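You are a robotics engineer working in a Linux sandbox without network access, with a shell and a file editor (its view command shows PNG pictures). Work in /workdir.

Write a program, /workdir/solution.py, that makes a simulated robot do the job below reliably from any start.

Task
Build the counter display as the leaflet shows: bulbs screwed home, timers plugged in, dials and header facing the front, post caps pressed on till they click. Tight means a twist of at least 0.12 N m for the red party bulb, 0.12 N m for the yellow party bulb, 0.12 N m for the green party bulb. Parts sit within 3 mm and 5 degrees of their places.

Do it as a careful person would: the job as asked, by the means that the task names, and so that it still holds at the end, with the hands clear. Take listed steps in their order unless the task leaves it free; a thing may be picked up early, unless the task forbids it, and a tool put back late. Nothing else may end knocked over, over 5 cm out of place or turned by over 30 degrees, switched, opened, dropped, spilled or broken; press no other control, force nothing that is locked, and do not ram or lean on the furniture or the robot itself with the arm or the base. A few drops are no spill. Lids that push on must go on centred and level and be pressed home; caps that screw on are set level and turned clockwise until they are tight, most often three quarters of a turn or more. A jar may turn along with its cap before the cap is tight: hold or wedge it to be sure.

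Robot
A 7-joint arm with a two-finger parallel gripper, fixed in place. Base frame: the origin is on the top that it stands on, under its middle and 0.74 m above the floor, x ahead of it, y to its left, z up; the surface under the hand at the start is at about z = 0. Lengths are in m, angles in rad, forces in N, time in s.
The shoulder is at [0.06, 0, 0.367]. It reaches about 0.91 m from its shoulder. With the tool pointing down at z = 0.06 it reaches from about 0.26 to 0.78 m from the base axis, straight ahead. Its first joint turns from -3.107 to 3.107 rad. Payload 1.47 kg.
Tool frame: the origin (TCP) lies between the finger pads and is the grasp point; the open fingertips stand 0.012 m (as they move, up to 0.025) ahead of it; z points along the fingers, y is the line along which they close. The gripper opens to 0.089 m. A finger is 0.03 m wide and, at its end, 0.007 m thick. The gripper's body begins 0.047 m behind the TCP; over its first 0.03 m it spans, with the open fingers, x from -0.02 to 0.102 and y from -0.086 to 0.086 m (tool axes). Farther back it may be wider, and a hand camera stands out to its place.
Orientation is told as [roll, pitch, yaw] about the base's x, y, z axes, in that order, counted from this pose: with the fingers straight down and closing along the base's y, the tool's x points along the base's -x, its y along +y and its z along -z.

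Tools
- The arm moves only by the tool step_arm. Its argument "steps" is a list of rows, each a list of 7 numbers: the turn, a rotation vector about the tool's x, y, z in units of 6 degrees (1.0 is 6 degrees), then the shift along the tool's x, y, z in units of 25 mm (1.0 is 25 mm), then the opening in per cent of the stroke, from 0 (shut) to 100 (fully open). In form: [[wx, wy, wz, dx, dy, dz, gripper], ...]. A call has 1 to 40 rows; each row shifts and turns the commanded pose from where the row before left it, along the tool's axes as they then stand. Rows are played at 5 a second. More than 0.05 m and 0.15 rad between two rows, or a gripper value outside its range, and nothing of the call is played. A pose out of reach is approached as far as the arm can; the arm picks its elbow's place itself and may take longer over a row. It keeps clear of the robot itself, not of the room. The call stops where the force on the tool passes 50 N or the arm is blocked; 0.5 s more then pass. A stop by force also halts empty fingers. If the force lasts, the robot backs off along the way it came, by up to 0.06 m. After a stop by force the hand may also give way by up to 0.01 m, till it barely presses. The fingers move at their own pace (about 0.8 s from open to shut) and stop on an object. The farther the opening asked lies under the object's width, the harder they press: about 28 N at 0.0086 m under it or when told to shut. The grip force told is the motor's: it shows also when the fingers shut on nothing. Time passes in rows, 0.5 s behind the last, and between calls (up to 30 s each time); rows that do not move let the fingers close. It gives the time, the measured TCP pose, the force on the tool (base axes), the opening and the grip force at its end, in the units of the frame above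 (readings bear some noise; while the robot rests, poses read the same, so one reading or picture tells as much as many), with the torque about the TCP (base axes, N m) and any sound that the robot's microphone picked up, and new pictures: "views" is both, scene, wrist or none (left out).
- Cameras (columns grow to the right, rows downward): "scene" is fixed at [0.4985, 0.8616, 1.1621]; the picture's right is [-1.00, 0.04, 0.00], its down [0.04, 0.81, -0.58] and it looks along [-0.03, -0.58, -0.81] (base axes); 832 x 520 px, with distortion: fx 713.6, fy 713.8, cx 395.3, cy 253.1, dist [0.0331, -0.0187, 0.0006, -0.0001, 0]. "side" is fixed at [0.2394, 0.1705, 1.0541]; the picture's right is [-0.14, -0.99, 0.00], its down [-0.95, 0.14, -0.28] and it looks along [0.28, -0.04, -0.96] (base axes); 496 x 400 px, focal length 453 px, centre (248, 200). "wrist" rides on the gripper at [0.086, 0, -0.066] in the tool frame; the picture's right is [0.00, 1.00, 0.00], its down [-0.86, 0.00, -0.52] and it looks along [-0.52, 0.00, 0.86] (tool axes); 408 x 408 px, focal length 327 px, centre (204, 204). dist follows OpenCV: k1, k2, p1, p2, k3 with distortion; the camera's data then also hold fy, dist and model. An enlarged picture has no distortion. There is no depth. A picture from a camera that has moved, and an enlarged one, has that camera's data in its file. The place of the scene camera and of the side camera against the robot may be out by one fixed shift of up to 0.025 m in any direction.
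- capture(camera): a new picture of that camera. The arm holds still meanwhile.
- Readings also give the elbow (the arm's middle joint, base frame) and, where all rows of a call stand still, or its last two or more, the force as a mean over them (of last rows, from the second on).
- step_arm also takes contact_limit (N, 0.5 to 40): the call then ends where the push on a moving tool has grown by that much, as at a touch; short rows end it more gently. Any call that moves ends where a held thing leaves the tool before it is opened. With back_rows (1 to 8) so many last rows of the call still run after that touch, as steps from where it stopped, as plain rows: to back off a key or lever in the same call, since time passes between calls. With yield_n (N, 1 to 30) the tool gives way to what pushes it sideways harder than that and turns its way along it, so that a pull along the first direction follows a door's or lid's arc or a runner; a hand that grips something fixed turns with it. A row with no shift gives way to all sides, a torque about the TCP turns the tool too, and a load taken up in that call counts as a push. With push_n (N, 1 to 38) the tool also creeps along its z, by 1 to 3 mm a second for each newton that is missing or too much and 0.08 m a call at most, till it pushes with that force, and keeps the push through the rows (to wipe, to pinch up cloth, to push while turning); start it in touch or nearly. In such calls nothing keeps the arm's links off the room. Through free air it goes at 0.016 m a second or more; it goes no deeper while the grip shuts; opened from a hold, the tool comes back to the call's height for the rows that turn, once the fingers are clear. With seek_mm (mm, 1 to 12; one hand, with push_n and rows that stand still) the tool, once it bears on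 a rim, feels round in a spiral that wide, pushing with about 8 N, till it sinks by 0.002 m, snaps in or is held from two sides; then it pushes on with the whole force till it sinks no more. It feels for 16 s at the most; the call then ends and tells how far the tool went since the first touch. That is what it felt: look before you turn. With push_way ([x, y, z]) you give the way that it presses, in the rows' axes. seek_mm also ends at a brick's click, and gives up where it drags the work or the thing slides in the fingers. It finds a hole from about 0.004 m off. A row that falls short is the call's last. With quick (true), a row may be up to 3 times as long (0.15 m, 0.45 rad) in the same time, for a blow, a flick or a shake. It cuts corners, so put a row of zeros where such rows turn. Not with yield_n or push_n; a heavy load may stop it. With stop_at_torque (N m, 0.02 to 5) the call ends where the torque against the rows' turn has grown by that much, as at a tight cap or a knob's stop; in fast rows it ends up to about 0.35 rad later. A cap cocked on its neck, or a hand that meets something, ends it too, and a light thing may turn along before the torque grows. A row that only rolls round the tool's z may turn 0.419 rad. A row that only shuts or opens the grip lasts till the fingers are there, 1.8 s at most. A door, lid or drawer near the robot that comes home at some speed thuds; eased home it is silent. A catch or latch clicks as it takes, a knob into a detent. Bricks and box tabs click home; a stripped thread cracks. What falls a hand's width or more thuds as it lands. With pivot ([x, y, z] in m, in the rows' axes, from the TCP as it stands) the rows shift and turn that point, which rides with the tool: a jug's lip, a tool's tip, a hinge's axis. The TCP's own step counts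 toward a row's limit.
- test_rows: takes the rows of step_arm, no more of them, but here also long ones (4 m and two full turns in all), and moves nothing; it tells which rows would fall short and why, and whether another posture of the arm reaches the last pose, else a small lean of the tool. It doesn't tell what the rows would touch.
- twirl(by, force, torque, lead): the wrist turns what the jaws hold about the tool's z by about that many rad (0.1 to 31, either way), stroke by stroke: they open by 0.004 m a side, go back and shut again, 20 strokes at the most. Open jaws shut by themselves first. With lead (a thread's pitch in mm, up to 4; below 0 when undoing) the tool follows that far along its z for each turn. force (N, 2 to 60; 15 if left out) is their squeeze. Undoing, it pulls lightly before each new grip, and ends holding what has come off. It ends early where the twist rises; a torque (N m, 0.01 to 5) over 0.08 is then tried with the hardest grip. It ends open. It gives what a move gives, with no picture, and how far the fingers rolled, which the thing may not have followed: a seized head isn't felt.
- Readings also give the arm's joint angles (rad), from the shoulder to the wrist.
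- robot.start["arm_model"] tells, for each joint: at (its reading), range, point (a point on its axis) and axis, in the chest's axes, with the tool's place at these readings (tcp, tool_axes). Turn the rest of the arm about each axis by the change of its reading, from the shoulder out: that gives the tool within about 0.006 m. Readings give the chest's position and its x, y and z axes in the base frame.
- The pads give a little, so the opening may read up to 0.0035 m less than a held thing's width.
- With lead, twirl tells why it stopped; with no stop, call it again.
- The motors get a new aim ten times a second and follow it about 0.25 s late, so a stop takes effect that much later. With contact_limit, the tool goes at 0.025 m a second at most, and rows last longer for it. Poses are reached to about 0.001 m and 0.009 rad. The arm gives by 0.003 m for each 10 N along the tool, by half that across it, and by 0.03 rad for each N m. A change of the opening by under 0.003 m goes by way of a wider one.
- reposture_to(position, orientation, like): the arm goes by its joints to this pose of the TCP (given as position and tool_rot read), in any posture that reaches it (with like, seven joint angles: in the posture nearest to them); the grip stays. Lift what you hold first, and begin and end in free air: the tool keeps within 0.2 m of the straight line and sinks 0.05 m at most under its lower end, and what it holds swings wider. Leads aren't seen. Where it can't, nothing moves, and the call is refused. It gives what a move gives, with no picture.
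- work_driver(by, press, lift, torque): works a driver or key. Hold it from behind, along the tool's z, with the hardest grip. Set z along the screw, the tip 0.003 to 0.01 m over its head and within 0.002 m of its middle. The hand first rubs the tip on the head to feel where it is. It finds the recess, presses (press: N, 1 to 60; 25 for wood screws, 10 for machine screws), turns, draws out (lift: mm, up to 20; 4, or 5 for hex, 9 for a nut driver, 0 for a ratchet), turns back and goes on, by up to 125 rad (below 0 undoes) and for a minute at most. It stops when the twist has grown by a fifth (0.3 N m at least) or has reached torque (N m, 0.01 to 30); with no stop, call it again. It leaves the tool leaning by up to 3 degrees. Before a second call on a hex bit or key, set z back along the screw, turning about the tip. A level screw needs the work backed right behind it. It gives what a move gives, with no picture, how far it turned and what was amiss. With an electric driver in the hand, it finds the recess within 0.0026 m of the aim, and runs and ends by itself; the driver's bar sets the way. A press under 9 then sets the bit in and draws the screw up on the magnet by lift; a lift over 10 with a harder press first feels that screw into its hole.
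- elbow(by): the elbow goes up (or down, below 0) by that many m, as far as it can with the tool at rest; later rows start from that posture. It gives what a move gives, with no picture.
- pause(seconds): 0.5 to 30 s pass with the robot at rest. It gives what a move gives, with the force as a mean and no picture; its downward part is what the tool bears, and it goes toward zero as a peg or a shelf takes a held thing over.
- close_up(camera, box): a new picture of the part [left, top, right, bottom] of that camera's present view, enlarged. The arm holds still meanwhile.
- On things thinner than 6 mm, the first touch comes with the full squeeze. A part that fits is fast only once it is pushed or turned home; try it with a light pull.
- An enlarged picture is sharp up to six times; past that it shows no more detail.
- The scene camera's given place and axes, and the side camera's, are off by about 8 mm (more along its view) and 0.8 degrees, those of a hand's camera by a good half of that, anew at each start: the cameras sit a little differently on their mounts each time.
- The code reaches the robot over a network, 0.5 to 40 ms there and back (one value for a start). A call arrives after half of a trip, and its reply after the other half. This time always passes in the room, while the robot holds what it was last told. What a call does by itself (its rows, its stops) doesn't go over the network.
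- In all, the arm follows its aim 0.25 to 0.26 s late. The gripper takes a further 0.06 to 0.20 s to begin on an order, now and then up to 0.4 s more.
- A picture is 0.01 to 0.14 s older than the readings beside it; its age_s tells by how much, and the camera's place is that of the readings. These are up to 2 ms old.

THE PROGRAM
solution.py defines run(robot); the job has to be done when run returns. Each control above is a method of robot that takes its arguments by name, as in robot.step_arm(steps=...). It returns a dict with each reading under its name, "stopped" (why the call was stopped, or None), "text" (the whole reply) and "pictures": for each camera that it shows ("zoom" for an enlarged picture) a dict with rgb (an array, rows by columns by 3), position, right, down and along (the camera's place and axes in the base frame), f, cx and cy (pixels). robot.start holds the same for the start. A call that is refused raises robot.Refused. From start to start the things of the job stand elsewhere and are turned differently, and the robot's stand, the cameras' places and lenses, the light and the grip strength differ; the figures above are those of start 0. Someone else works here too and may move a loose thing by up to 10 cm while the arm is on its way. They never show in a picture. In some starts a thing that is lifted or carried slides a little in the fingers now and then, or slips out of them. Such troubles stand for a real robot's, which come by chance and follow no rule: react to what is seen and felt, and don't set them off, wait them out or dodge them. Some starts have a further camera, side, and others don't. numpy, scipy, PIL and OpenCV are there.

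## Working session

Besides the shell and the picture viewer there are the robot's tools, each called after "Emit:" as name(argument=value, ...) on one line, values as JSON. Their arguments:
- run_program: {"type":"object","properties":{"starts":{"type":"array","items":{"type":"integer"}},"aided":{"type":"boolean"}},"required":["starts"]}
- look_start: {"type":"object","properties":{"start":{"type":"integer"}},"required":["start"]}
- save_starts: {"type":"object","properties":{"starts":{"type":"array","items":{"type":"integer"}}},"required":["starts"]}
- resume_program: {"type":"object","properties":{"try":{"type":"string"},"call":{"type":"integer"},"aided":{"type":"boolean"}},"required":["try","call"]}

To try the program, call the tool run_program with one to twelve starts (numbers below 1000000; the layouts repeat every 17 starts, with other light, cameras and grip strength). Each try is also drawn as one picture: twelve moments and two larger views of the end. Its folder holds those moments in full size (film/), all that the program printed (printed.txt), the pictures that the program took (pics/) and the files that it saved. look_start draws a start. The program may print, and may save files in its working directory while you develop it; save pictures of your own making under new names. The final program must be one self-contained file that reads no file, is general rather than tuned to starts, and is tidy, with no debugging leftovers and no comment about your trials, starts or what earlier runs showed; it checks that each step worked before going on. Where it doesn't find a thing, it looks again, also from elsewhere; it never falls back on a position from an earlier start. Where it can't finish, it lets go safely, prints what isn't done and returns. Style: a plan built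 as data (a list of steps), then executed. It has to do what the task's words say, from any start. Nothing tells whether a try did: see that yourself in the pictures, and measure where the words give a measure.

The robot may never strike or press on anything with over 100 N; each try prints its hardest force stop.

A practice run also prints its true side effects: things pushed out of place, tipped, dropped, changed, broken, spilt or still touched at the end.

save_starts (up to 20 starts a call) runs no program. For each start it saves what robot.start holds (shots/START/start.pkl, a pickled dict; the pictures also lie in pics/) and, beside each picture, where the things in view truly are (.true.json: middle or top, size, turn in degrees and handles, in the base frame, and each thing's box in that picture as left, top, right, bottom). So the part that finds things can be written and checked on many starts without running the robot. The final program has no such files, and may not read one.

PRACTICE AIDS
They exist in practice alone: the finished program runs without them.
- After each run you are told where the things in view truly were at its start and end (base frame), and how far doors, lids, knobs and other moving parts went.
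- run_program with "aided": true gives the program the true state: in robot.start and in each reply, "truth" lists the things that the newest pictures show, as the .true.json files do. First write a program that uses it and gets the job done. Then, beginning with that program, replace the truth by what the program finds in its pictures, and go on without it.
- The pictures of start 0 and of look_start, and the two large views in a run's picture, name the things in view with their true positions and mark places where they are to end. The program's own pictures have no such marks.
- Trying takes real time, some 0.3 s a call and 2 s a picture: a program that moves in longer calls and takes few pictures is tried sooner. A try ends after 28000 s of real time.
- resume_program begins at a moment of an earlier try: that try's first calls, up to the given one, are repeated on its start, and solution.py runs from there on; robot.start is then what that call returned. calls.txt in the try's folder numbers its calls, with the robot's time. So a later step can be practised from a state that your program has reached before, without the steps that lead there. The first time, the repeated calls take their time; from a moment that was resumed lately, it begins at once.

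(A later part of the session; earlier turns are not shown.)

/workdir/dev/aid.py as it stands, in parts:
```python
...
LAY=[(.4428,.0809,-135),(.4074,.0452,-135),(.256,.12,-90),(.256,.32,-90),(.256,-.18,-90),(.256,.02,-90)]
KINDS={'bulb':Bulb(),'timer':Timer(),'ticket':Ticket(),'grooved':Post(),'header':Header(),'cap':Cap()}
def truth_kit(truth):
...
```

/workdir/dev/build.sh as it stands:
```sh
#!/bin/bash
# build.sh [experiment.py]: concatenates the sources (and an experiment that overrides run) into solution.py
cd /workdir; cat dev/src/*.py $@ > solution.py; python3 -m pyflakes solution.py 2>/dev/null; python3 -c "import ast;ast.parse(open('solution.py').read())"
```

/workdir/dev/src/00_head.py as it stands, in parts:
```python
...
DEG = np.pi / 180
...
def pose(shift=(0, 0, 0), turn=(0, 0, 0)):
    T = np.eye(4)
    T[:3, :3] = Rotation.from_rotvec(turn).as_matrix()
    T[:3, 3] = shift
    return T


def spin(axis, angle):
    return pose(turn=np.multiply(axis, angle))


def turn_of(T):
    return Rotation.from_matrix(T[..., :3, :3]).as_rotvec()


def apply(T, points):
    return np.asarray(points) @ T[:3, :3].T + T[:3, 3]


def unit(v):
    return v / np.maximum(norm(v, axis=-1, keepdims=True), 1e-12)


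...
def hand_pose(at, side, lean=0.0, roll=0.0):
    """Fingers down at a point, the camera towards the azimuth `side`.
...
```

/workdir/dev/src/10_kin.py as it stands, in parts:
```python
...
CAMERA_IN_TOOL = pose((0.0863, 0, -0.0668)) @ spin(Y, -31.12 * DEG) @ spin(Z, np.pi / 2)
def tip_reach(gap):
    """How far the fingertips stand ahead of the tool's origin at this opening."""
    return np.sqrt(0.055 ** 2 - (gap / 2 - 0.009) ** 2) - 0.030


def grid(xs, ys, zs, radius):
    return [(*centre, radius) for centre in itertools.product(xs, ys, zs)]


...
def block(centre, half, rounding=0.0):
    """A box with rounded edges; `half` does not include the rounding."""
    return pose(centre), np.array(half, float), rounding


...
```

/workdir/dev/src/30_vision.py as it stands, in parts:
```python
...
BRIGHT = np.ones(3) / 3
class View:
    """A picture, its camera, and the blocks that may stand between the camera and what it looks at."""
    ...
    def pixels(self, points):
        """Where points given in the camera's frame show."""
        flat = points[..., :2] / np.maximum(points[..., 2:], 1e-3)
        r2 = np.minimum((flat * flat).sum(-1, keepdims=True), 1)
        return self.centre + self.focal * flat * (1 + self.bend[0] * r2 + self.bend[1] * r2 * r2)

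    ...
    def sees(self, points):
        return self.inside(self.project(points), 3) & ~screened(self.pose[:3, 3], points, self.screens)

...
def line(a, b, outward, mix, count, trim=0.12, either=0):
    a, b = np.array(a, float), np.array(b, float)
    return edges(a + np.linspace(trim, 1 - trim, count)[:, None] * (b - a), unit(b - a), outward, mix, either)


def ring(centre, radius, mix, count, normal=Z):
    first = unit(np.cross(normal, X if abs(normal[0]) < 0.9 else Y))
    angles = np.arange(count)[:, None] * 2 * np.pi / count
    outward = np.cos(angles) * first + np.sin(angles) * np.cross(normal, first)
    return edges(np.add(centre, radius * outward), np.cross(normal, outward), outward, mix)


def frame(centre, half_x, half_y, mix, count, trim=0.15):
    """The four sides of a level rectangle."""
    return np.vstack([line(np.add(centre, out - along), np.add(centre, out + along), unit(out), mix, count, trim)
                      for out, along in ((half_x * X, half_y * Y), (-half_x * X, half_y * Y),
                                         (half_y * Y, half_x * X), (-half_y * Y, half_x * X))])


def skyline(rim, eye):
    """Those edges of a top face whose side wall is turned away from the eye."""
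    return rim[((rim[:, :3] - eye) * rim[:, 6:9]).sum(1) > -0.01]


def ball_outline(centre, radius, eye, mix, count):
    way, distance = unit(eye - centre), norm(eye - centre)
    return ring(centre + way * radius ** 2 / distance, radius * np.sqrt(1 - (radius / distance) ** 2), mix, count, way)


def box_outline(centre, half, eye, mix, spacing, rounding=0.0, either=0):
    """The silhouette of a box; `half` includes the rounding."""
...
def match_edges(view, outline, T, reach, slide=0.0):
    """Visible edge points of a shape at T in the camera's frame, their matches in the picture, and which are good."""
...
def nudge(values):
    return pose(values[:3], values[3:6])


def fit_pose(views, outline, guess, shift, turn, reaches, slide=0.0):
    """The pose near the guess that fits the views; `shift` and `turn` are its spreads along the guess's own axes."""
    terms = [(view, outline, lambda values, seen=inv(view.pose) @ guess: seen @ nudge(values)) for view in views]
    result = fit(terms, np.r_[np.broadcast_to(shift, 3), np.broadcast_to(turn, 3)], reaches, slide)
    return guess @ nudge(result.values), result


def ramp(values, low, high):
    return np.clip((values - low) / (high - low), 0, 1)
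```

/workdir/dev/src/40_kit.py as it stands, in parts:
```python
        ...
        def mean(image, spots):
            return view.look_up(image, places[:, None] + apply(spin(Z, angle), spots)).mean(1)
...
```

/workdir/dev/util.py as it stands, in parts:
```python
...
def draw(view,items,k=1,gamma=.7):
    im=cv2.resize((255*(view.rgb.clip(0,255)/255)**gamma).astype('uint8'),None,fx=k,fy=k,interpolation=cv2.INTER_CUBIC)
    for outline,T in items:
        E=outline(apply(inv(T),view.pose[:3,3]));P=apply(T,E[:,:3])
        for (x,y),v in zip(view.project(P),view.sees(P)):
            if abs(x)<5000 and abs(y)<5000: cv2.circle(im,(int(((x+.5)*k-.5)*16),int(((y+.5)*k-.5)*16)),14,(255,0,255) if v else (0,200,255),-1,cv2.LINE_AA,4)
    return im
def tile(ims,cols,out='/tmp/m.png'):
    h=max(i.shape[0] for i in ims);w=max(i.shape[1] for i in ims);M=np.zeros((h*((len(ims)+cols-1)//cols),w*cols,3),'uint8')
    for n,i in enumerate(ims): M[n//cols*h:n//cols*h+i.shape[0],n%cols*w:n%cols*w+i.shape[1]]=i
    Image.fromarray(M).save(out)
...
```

View /tmp/m.png

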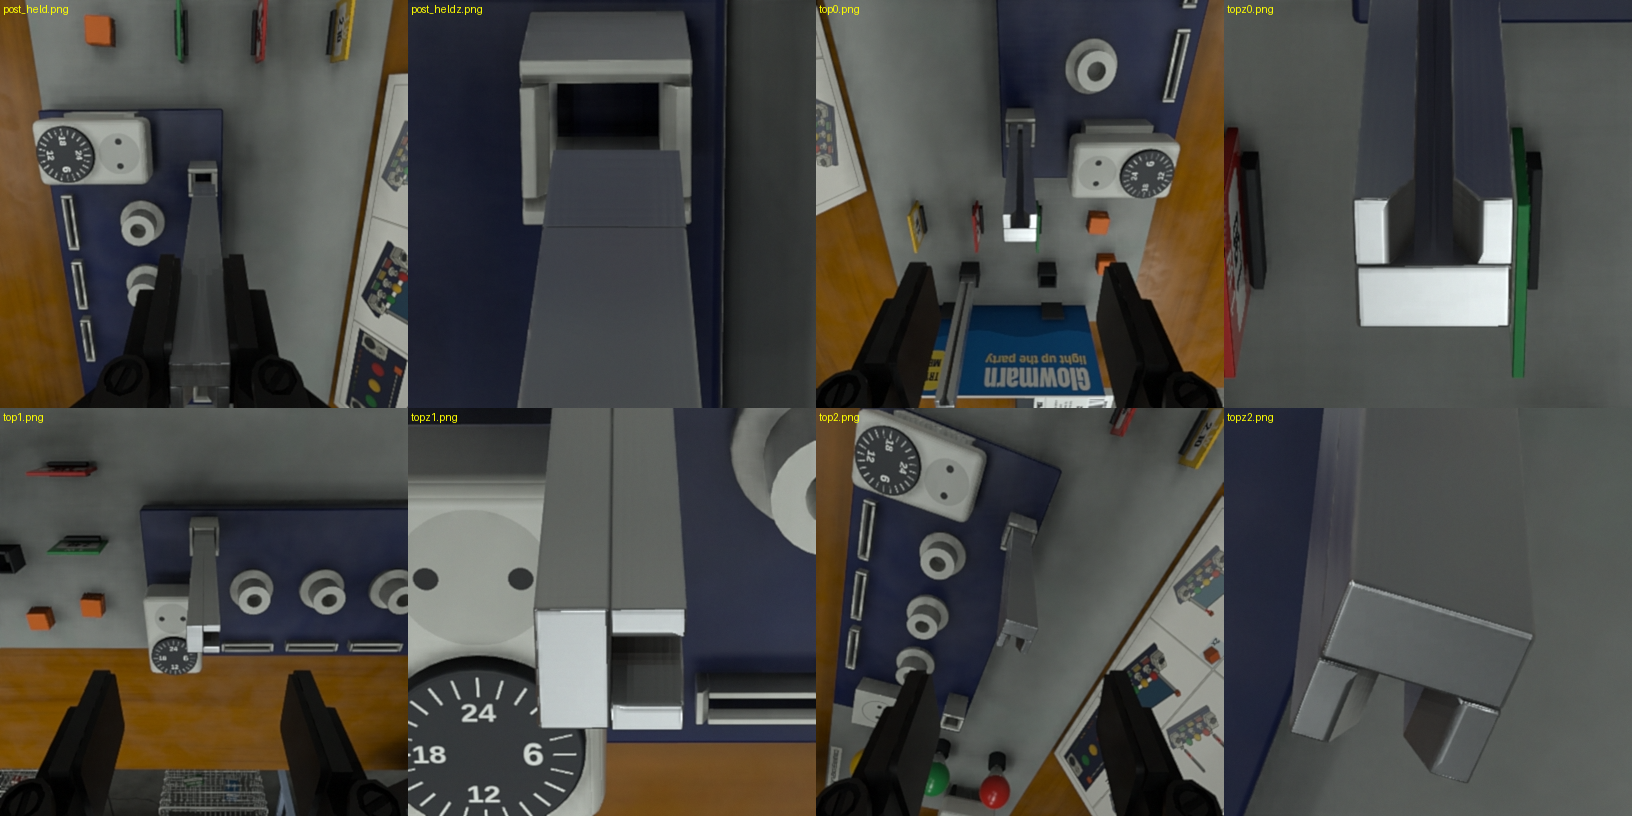

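```bash
cd /workdir && ls /tmp/km.pkl; cat > dev/src/50_parts.py <<'E'
# ---------------------------------------------------------------- the parts; each has its origin in the middle of its foot

@dataclass(frozen=True)
class Colour:
    """A hue with its tolerance, in degrees, and a mix of channels that sets it off from grey and from wood."""
    hue: float
    leeway: float
    mix: tuple

    def paint(self, rgb):
        hue, saturation, value = np.moveaxis(cv2.cvtColor(rgb, cv2.COLOR_RGB2HSV), -1, 0)
        miss = np.abs((hue - self.hue + 180) % 360 - 180)
        return ramp(miss, self.leeway, self.leeway / 2) * ramp(saturation, 0.3, 0.5) * ramp(value, 12, 25)


RED, ORANGE = Colour(357, 14, (1, -1.4, 0.4)), Colour(18, 11, (1, -1.4, 0.4))
YELLOW, GREEN = Colour(48, 12, (-0.3, 1, -0.7)), Colour(138, 40, (-1.3, 1.5, -0.2))
BLUE = Colour(205, 16, (-1, 0, 1))


@dataclass
class Grip:
    """The tool's pose in the part's frame, the width between the pads, and the opening to come with."""
    tool: np.ndarray
    width: float
    opening: float
    cost: float


def turns(count):
    return [spin(Z, 2 * np.pi * i / count) for i in range(count)]


def both_ways(*degrees):
    return np.unique(np.outer((-DEG, DEG), degrees))


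def by_tips(at, side, width, lean=0.0, roll=0.0):
    """The tool's pose that puts the fingertips' lowest point level with `at`, and their middle over it."""
    return hand_pose(np.add(at, 0.015 * abs(np.sin(lean)) * Z), side, lean, roll) @ pose(-tip_reach(width) * Z)


class Kind:
    """What the parts of one kind share.

    blocks, balls: the part as an obstacle and as a load.   rests: its poses on a level surface.
    anchor: the point where `marks` peaks.                  alike: the turns that leave it the same.
    depth: how far it goes into its seat.                   push: the force that takes it there.
    """
    alike = turns(1)
    rests = [np.eye(4)]
    blur = 0.008
    push = 5

    def __init__(self, colour=None):
        self.colour = colour

    def marks(self, rgb, scale):
        return cv2.GaussianBlur(self.colour.paint(rgb), (0, 0), self.blur * scale)


class Bulb(Kind):
    anchor, RADIUS = 0.0555 * Z, 0.0224
    blocks = [block(anchor, (0, 0, 0), RADIUS), block((0, 0, 0.02), (0, 0, 0.012), 0.008)]
    balls = np.array([(*anchor, RADIUS), (0, 0, 0.007, 0.007), (0, 0, 0.024, 0.01)])
    alike = turns(12)
    depth = 0.0115

    def outline(self, eye):
        across = unit(np.cross(Z, eye))
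        stem = np.vstack([line(0.007 * side + 0.003 * Z, 0.007 * side + 0.019 * Z, side, BRIGHT, 8, either=1)
                          for side in (across, -across)]
                         + [near_side(ring(0.001 * Z, 0.0063, BRIGHT, 24, either=1), eye),
                            near_side(ring(0.020 * Z, 0.0078, BRIGHT, 24), eye)])
        aside = norm(np.cross(unit(stem[:, :3] - eye), self.anchor - eye), axis=1)
        return np.vstack([ball_outline(self.anchor, self.RADIUS, eye, self.colour.mix, 48),
                          stem[aside > self.RADIUS + 0.001]])

    def grips(self):
        return [Grip(hand_pose(self.anchor, side, lean) @ pose(-0.003 * Z), 0.045, 0.060, 2 * abs(lean))
                for side in np.arange(12) * 30 * DEG for lean in both_ways(0, 15)]


class Timer(Kind):
    anchor, BOTTOM, TOP = np.array((0, -0.0205, 0.056)), 0.019, 0.051
    blocks = [block((0, 0, 0.0375), (0.022, 0.040, 0.0145), 0.004)]
    balls = np.array(grid((-0.009, 0.009), (-0.027, -0.009, 0.009, 0.027), (0.037,), 0.018)
                     + grid((-0.0095, 0.0095), (0,), (0.003, 0.011), 0.003))
    rests = [pose(0.003 * Z)]
    depth = 0.019
    push = 20

    def marks(self, rgb, scale):
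        """High on a dark disc of the dial's size that has something bright beside it."""
        light = np.log(rgb.mean(-1) + 10)
        inner, outer = (cv2.GaussianBlur(light, (0, 0), width * scale) for width in (0.011, 0.024))
        return outer - inner

    def outline(self, eye):
        body = box_outline((0, 0, 0.035), (0.026, 0.044, 0.016), eye, BRIGHT, 0.007, 0.004, either=1)
        return np.vstack([body, skyline(ring(self.anchor, 0.022, -BRIGHT, 40), eye),
                          near_side(ring((*self.anchor[:2], self.TOP), 0.022, -BRIGHT, 40), eye)]
                         + [ring((x, 0.0232, self.TOP), 0.0025, -BRIGHT, 8) for x in (-0.0098, 0.0098)])

    def grips(self):
        return [Grip(by_tips((0, y, self.BOTTOM + 0.005), side, 0.052, lean), 0.052, 0.066, abs(lean) + 15 * abs(y))
                for side in both_ways(90) for y in (0, -0.012, 0.012, -0.024, 0.024) for lean in both_ways(0, 15, 30)]


class Ticket(Kind):
    anchor = 0.018 * Z
    blocks = [block(anchor, (0.025, 0.0015, 0.018))]
    balls = np.array(grid(np.linspace(-0.022, 0.022, 7), (0,), (0.003, 0.018, 0.033), 0.003))
    blur = 0.014
    depth = 0.0092

    def outline(self, eye):
        return box_outline(self.anchor, (0.025, 0.0015, 0.018), eye, self.colour.mix, 0.003)

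    def grips(self):
        return [Grip(by_tips(0.017 * Z, side, 0.003, lean), 0.003, 0.014, abs(lean))
                for side in (0, np.pi) for lean in both_ways(0, 12, 24, 32, 40)]


class Post(Kind):
    LENGTH = 0.177
    anchor = LENGTH / 2 * Z
    blocks = [block(anchor, (0.008, 0.008, LENGTH / 2))]
    balls = np.array(grid((0,), (0,), np.linspace(0.009, LENGTH - 0.009, 12), 0.01))
    depth = 0.035

    def outline(self, eye):
        top = self.LENGTH * Z
        shape = [box_outline(self.anchor, (0.008, 0.008, self.LENGTH / 2), eye, BRIGHT, 0.006, either=1),
                 line(top - 0.008 * (X + Y), top - 0.008 * (X - Y), -X, BRIGHT, 6, either=1),
                 line(top - 0.004 * Y, top + 0.004 * Y, X, BRIGHT, 6)]
        for side in (-Y, Y):
            shape += [line(top + 0.008 * (side - X), top + 0.008 * (side + X), side, BRIGHT, 6, either=1),
                      line(top + 0.005 * side, top + 0.005 * side + 0.008 * X, -side, BRIGHT, 4, 0.2)]
            if eye[0] > 0.02:
                lip = 0.008 * X + 0.002 * side
                shape.append(line(lip + 0.04 * Z, lip + 0.165 * Z, side, -BRIGHT, 12))
        return np.vstack(shape)

    def grips(self):
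        return [Grip(hand_pose((0, 0, self.LENGTH - 0.012), side, lean), 0.016, 0.036, abs(lean) + 0.2 * abs(np.sin(side)))
                for side in np.arange(4) * 90 * DEG for lean in both_ways(0, 12, 24)]


class Header(Kind):
    HALF, HEIGHT = 0.119, 0.130
    anchor = HEIGHT / 2 * Z
    blocks = [block(anchor, (HALF, 0.0015, HEIGHT / 2))]
    balls = np.array(grid(np.linspace(-0.114, 0.114, 13), (0,), np.linspace(0.005, 0.125, 6), 0.005))
    blur = 0.04
    depth = 0.142
    push = 8

    def outline(self, eye):
        printed = eye[1] < -0.02
        sides = box_outline(self.anchor, (self.HALF, 0.0015, self.HEIGHT / 2), eye,
                            self.colour.mix if printed else BRIGHT, 0.008, either=not printed)
        top = [line((-self.HALF, y, self.HEIGHT), (self.HALF, y, self.HEIGHT), np.sign(y) * Y, BRIGHT,
                    20 if abs(eye[1]) > 0.02 else 160, 0.02, either=1) for y in (-0.0015, 0.0015)]
        return np.vstack([sides[sides[:, 2] < self.HEIGHT - 0.001], *top])

    def grips(self):
        return [Grip(hand_pose((x, 0, self.HEIGHT - 0.008), side, lean, roll), 0.003, 0.024,
                     abs(lean) + 12 * abs(roll) + 50 * abs(x))
                for side in (0, np.pi) for x in (0, -0.015, 0.015) for lean in both_ways(0, 15, 30, 42)
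                for roll in both_ways(0, 3, 6, 9)]


class Cap(Kind):
    anchor = 0.009 * Z
    blocks = [block(anchor, (0.0115, 0.0115, 0.009))]
    balls = np.array(grid((-0.004, 0.004), (-0.004, 0.004), (0.009,), 0.009))
    alike = turns(4)
    depth = 0.009
    push = 12

    def outline(self, eye):
        return box_outline(self.anchor, (0.0115, 0.0115, 0.009), eye, self.colour.mix, 0.0025, 0.0008)

    def grips(self):
        return [Grip(by_tips(0.004 * Z, side, 0.023, lean), 0.023, 0.040, 2 * abs(lean))
                for side in np.arange(4) * 90 * DEG for lean in both_ways(0, 12, 24)]


@dataclass(eq=False)
class Part:
    """A part, and where it was last seen in the base frame."""
    name: str
    kind: Kind
    pose: np.ndarray = None
    fitted: bool = False


E
python3 - <<'E'
p='/workdir/dev/src/30_vision.py';s=open(p).read()
s=s.replace("def ring(centre, radius, mix, count, normal=Z):","def ring(centre, radius, mix, count, normal=Z, either=0):").replace("np.cross(normal, outward), outward, mix)","np.cross(normal, outward), outward, mix, either)")
s=s.replace('''def ball_outline(''','''def near_side(rim, eye):
    return rim[(unit(eye - rim[:, :3]) * rim[:, 6:9]).sum(1) > 0.1]


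def ball_outline(''')
open(p,'w').write(s)
p='/workdir/dev/aid.py';s=open(p).read()
s=s.replace("KINDS={'bulb':Bulb(),'timer':Timer(),'ticket':Ticket(),'grooved':Post(),'header':Header(),'cap':Cap()}","KINDS={'red party':Bulb(RED),'yellow party':Bulb(YELLOW),'green party':Bulb(GREEN),'timer':Timer(),'red price':Ticket(RED),'yellow price':Ticket(YELLOW),'green price':Ticket(GREEN),'grooved':Post(),'header':Header(BLUE),'cap':Cap(ORANGE)}")
open(p,'w').write(s)
E
bash dev/build.sh dev/aid.py
cat > /tmp/d.py <<'E'
import sys; sys.path.insert(0,'/workdir/dev')
from util import *
K,M=pickle.load(open('/tmp/km.pkl','rb'))
def V(f):
    p=pickle.load(open('/workdir/runs/'+f+'.pkl','rb'));p=p[0] if isinstance(p,tuple) else p
    return View(p,M)
def groups(view,outline,T):
    Tc=inv(view.pose)@T
    shape=outline(inv(Tc)[:3,3]);shape=shape[view.sees(apply(T,shape[:,:3]))]
    pts,found,n,good=match_edges(view,outline,Tc,0.001)
    mm=1000*((found-view.pixels(apply(Tc,pts)))*n).sum(1)*apply(Tc,pts)[:,2]/view.focal[0]
    return shape,mm,good
if __name__=='__main__':
  ims=[]
  for fs,kind,g in [(['005_start9/v14z0','005_start9/v15z0','005_start9/v16z0'],Timer(),K@pose((.36,.145,.012))),(['014_start9/topz0','014_start9/topz1','014_start9/topz2'],Post(),K@pose((-.12,.066,.035))),(['005_start9/v20z0','005_start9/v18z0'],Cap(ORANGE),pose((.598,.274,.009),-139*DEG*Z)),(['005_start9/v22z0'],Ticket(GREEN),K@pose((-.245,.045,.009)))]:
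    vs=[V(f) for f in fs]
    T,r=fit_pose(vs,kind.outline,g,.002,.02,(.003,.002,.001,.0006),.002)
    print(type(kind).__name__,1000*(inv(g)@T)[:3,3],turn_of(inv(g)@T)/DEG,r.support,r.count)
    ims+=[draw(v,[(kind.outline,T)]) for v in vs]
    if isinstance(kind,Timer):
        for v in vs:
            s,mm,good=groups(v,kind.outline,T)
            for name,m in dict(dial=np.abs(norm(s[:,:2]-kind.anchor[:2],axis=1)-.022)<1e-5,dots=(s[:,9]<0)&(s[:,1]>.015),**{f'body{k}':(s[:,12]>0)&(s[:,6:8]@d>.5) for k,d in zip(('+x','-x','+y','-y'),((1,0),(-1,0),(0,1),(0,-1)))}).items():
                m=m&good
                if m.any(): print('  ',name,np.median(mm[m]).round(2),(mm[m]@s[m,6:8]/m.sum()*2).round(2),end='')
            print()
  vs=[V('013_start9/bulb_held'),V('013_start9/bulb_heldz')];tool=vs[0].given@inv(CAMERA_IN_TOOL);b=Bulb(RED)
  g=tool@inv(hand_pose(b.anchor+.003*Z,0));T,r=fit_pose(vs,b.outline,g,.002,.02,(.003,.002,.001,.0006),.002);print(1000*(inv(g)@T)[:3,3],turn_of(inv(g)@T)/DEG,r.support,r.count)
  ims+=[draw(v,[(b.outline,T)]) for v in vs]
  tile(ims,4)
E
python3 /tmp/d.py
```

```text
/tmp/km.pkl
Timer [-0.69  1.84 -0.76] [-0.86  0.94 -0.34] 0.5520833333333334 159
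   dial 0.06 [0.1  0.07]   dots 0.9 [ 1.09 -0.92]   body+x -0.08 [-0.26  0.  ]   body-x -0.24 [0.53 0.  ]   body+y 0.62 [0.   1.35]   body-y 0.02 [ 0.   -0.38]
   dial -0.03 [ 0.05 -0.08]   dots -0.28 [-0.01  0.21]   body+x -0.06 [0.01 0.  ]   body-x -0.48 [0.63 0.  ]   body+y -0.58 [ 0.38 -1.09]   body-y 0.59 [-0.15 -0.52]
   dial -0.14 [-0.27 -0.13]   dots -0.23 [-0.32  0.32]   body+x -0.6 [-1.02  0.07]   body-x -0.08 [0.17 0.  ]   body+y -0.13 [ 0.   -0.25]   body-y 0.02 [-0.2   0.02]
Post [-0.14 -0.97 -0.07] [0.1  0.03 0.15] 0.5612903225806452 87
Cap [-0.33  0.28  0.1 ] [ 0.62  3.79 -0.17] 0.691358024691358 56
Ticket [-1.37 -0.76 -2.99] [-0.65  0.3   0.11] 0.9137931034482759 53
[-1.58  0.44  0.68] [0.53 1.93 0.71] 0.7317073170731707 90
```

View /tmp/m.png

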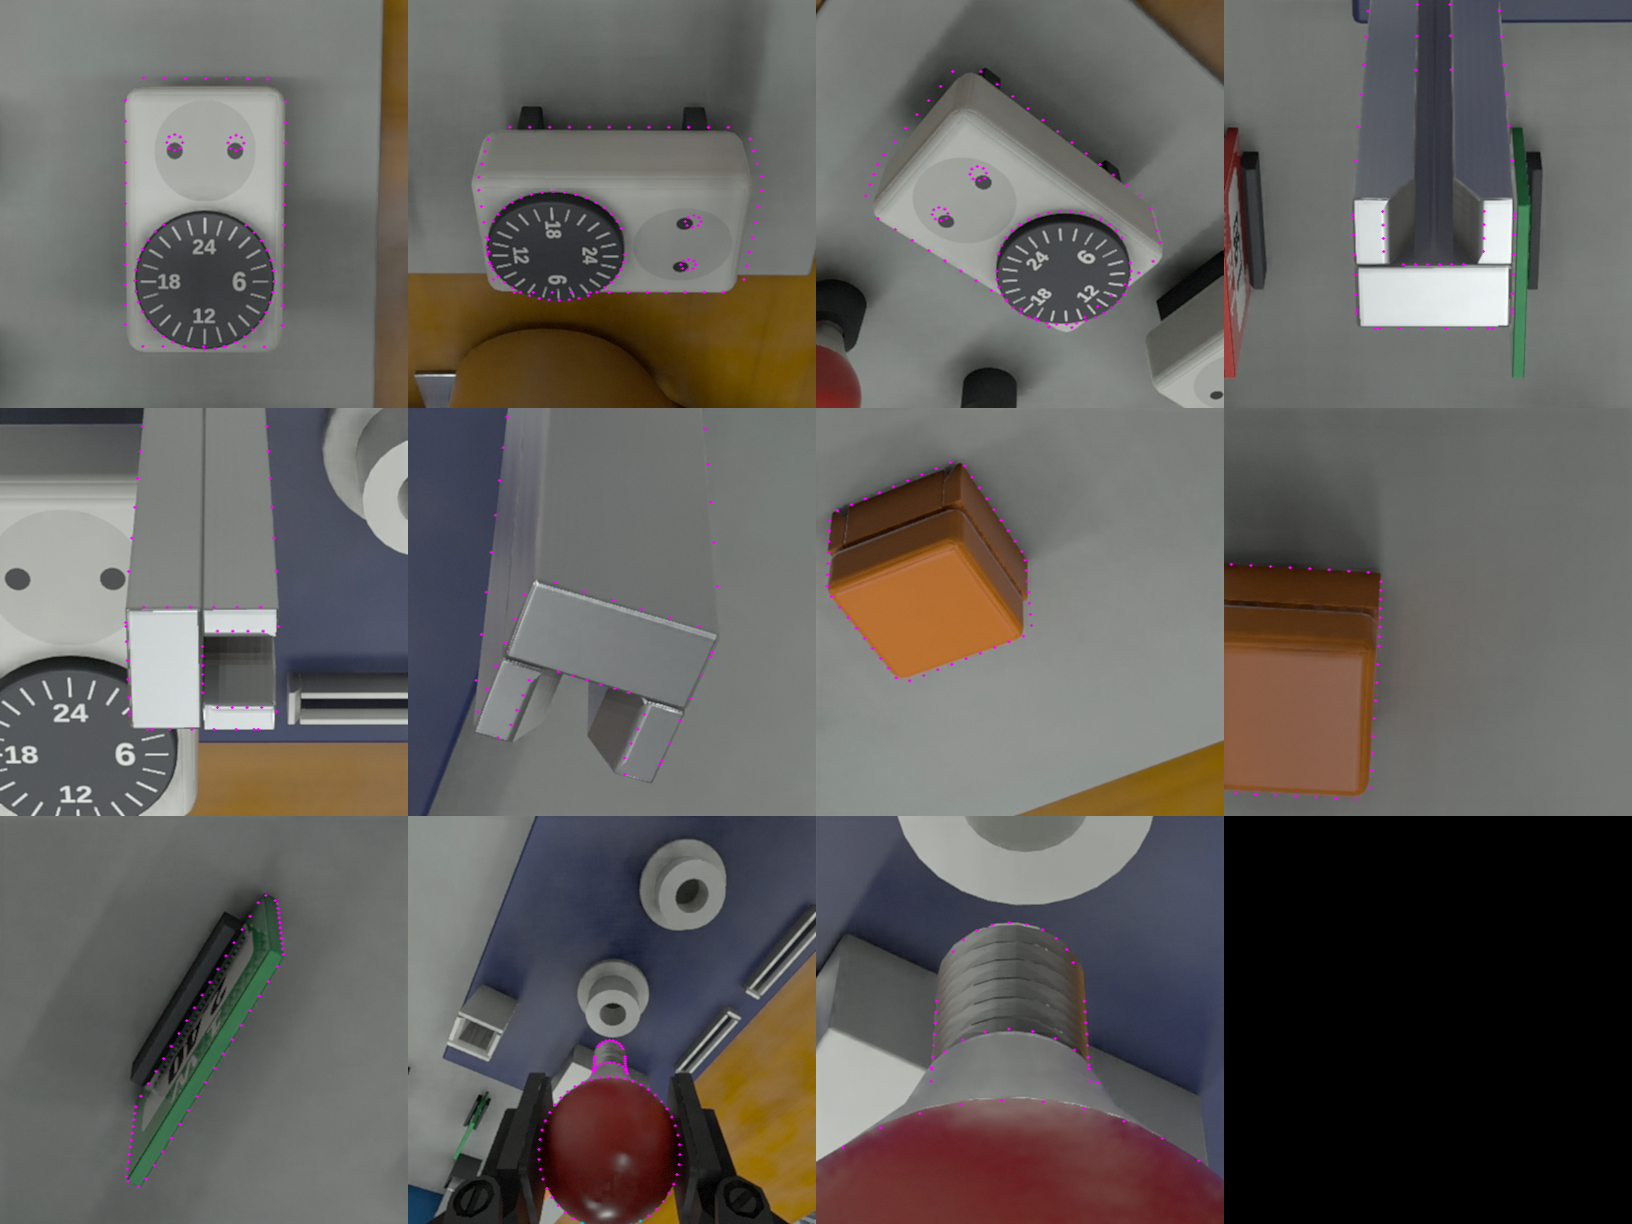

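```bash
cd /workdir && cat > dev/shapefit.py <<'E'
import sys; sys.path.insert(0,'/workdir/dev')
from util import *
from scipy.optimize import least_squares
def shapefit(groups,make,p0,sp,pose_spread,reaches=(.003,.002,.001,.0007,.0005,.0005)):
    """groups: list of (views, guess)"""
    n=len(p0);x=np.zeros(n+6*len(groups));p0=np.array(p0);S=np.r_[np.broadcast_to(sp,n),np.tile(pose_spread,len(groups))]
    for reach in reaches:
        data=[]
        for gi,(views,g) in enumerate(groups):
            for v in views:
                Tc=inv(v.pose)@g@nudge(x[n+6*gi:]);eye=inv(Tc)[:3,3];sh=make(p0+x[:n])(eye);mask=v.sees(apply(v.pose@Tc,sh[:,:3]))
                pts,found,nm,good=match_edges(v,make(p0+x[:n]),Tc,reach)
                if len(pts): data.append((gi,v,g,eye,mask,found,nm,good,apply(Tc,pts)[:,2]/v.focal[0],len(sh)))
        last={}
        def res(y):
            out=[]
            for k,(gi,v,g,eye,mask,found,nm,good,m,cnt) in enumerate(data):
                sh=make(p0+y[:n])(eye)
                if len(sh)!=cnt: sh=last[k]
                last[k]=sh
                r=((v.pixels(apply(inv(v.pose)@g@nudge(y[n+6*gi:]),sh[mask,:3]))-found)*nm).sum(1)*m/np.hypot(.3*m,1e-4+.1*reach)
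                out.append((np.sign(r)*np.sqrt(np.log1p(r*r)))[good])
            return np.r_[np.concatenate(out),y/S]
        x=least_squares(res,x,x_scale=S,diff_step=None,max_nfev=12).x
    print('params mm',1000*(p0+x[:n]));print('poses',[(1000*x[n+6*i:n+6*i+3],x[n+6*i+3:n+6*i+6]/DEG) for i in range(len(groups))])
    return make(p0+x[:n]),[g@nudge(x[n+6*i:]) for i,(v,g) in enumerate(groups)]
E
cat > /tmp/e.py <<'E'
exec(open('/tmp/d.py').read().split("if __name__")[0])
from shapefit import shapefit
ims=[]
def timer(p):
    hx,hy,z0,z1,rd,dy,dr,dz,ox,oy,orr=p
    def o(eye):
        return np.vstack([box_outline((0,0,(z0+z1)/2),(hx,hy,(z1-z0)/2),eye,BRIGHT,.0071,rd,either=1),skyline(ring((0,dy,dz),dr,-BRIGHT,40),eye),near_side(ring((0,dy,z1),dr,-BRIGHT,40),eye)]+[ring((x,oy,z1),orr,-BRIGHT,8) for x in(-ox,ox)])
    return o
vs=[V('005_start9/'+f) for f in('v14z0','v15z0','v16z0','v14','v15','v16')]
o,Ts=shapefit([(vs,K@pose((.36,.145,.012)))],timer,[.026,.044,.019,.051,.004,-.0187,.022,.056,.0095,.0205,.0025],.002,[.001,.001,.0003,1e-4,1e-4,.01])
ims+=[draw(v,[(o,Ts[0])]) for v in vs[:3]]
def bulb(p):
    R,zt,rt,zn,rn,rs=p;A=.0555*Z
    def o(eye):
        across=unit(np.cross(Z,eye))
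        stem=np.vstack([line(rs*s+.003*Z,rs*s+.019*Z,s,BRIGHT,8,either=1) for s in(across,-across)]+[near_side(ring(zt*Z,rt,BRIGHT,24,either=1),eye),near_side(ring(zn*Z,rn,BRIGHT,24),eye)])
        aside=norm(np.cross(unit(stem[:,:3]-eye),A-eye),axis=1)
        return np.vstack([ball_outline(A,R,eye,RED.mix,48),stem[aside>.0235]])
    return o
vs=[V('013_start9/bulb_held'),V('013_start9/bulb_heldz')];tool=vs[0].given@inv(CAMERA_IN_TOOL)
g=tool@inv(hand_pose(.0585*Z,0));g2=[V('005_start9/v17'),V('005_start9/v17z0'),V('005_start9/v14')]
o,Ts=shapefit([(vs,g),(g2,K@pose((.245,.16,.009)))],bulb,[.0224,.002,.0063,.02,.0078,.007],.002,[.001,.001,.001,.003,.003,.003])
ims+=[draw(v,[(o,Ts[0])]) for v in vs[1:]]+[draw(v,[(o,Ts[1])]) for v in g2[1:2]]
def cap(p):
    h,z1,rd=p
    return lambda eye: box_outline((0,0,z1/2),(h,h,z1/2),eye,ORANGE.mix,.0026,rd)
vs=[V('005_start9/'+f) for f in('v20z0','v18z0','v20','v18','v21','v22')]
o,Ts=shapefit([(vs,pose((.598,.274,.009),-139*DEG*Z))],cap,[.0115,.018,.0008],.001,[.001,.001,.0003,1e-4,1e-4,.03])
ims+=[draw(v,[(o,Ts[0])]) for v in vs[:2]]
def ticket(p):
    hx,hy,z1=p
    return lambda eye: box_outline((0,0,z1/2),(hx,hy,z1/2),eye,GREEN.mix,.0031)
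vs=[V('005_start9/'+f) for f in('v22z0','v20','v18','v21','v22')]
o,Ts=shapefit([(vs,K@pose((-.245,.045,.009)))],ticket,[.025,.0015,.036],.001,[.001,.001,.0003,.01,1e-4,.01])
ims+=[draw(v,[(o,Ts[0])]) for v in vs[:1]]
tile(ims,4)
E
python3 /tmp/e.py
```

```text
params mm [ 25.84  43.87  18.59  51.32   5.97 -18.02  22.04  55.53   9.6   22.98   2.45]
poses [(array([-0.06,  0.16, -0.01]), array([0.  , 0.  , 0.01]))]
params mm [22.05 -2.6   4.02 22.1   7.95  6.92]
poses [(array([0.79, 0.34, 0.95]), array([ 0.4 ,  0.07, -0.  ])), (array([0.31, 0.01, 0.86]), array([-0.24, -0.13, -0.  ]))]
params mm [11.24 18.6   1.41]
poses [(array([ 0.17,  0.05, -0.22]), array([-0.  , -0.  ,  0.24]))]
params mm [24.68  1.2  35.39]
poses [(array([-0.09,  0.16,  0.68]), array([ 0.31, -0.  , -0.13]))]
```

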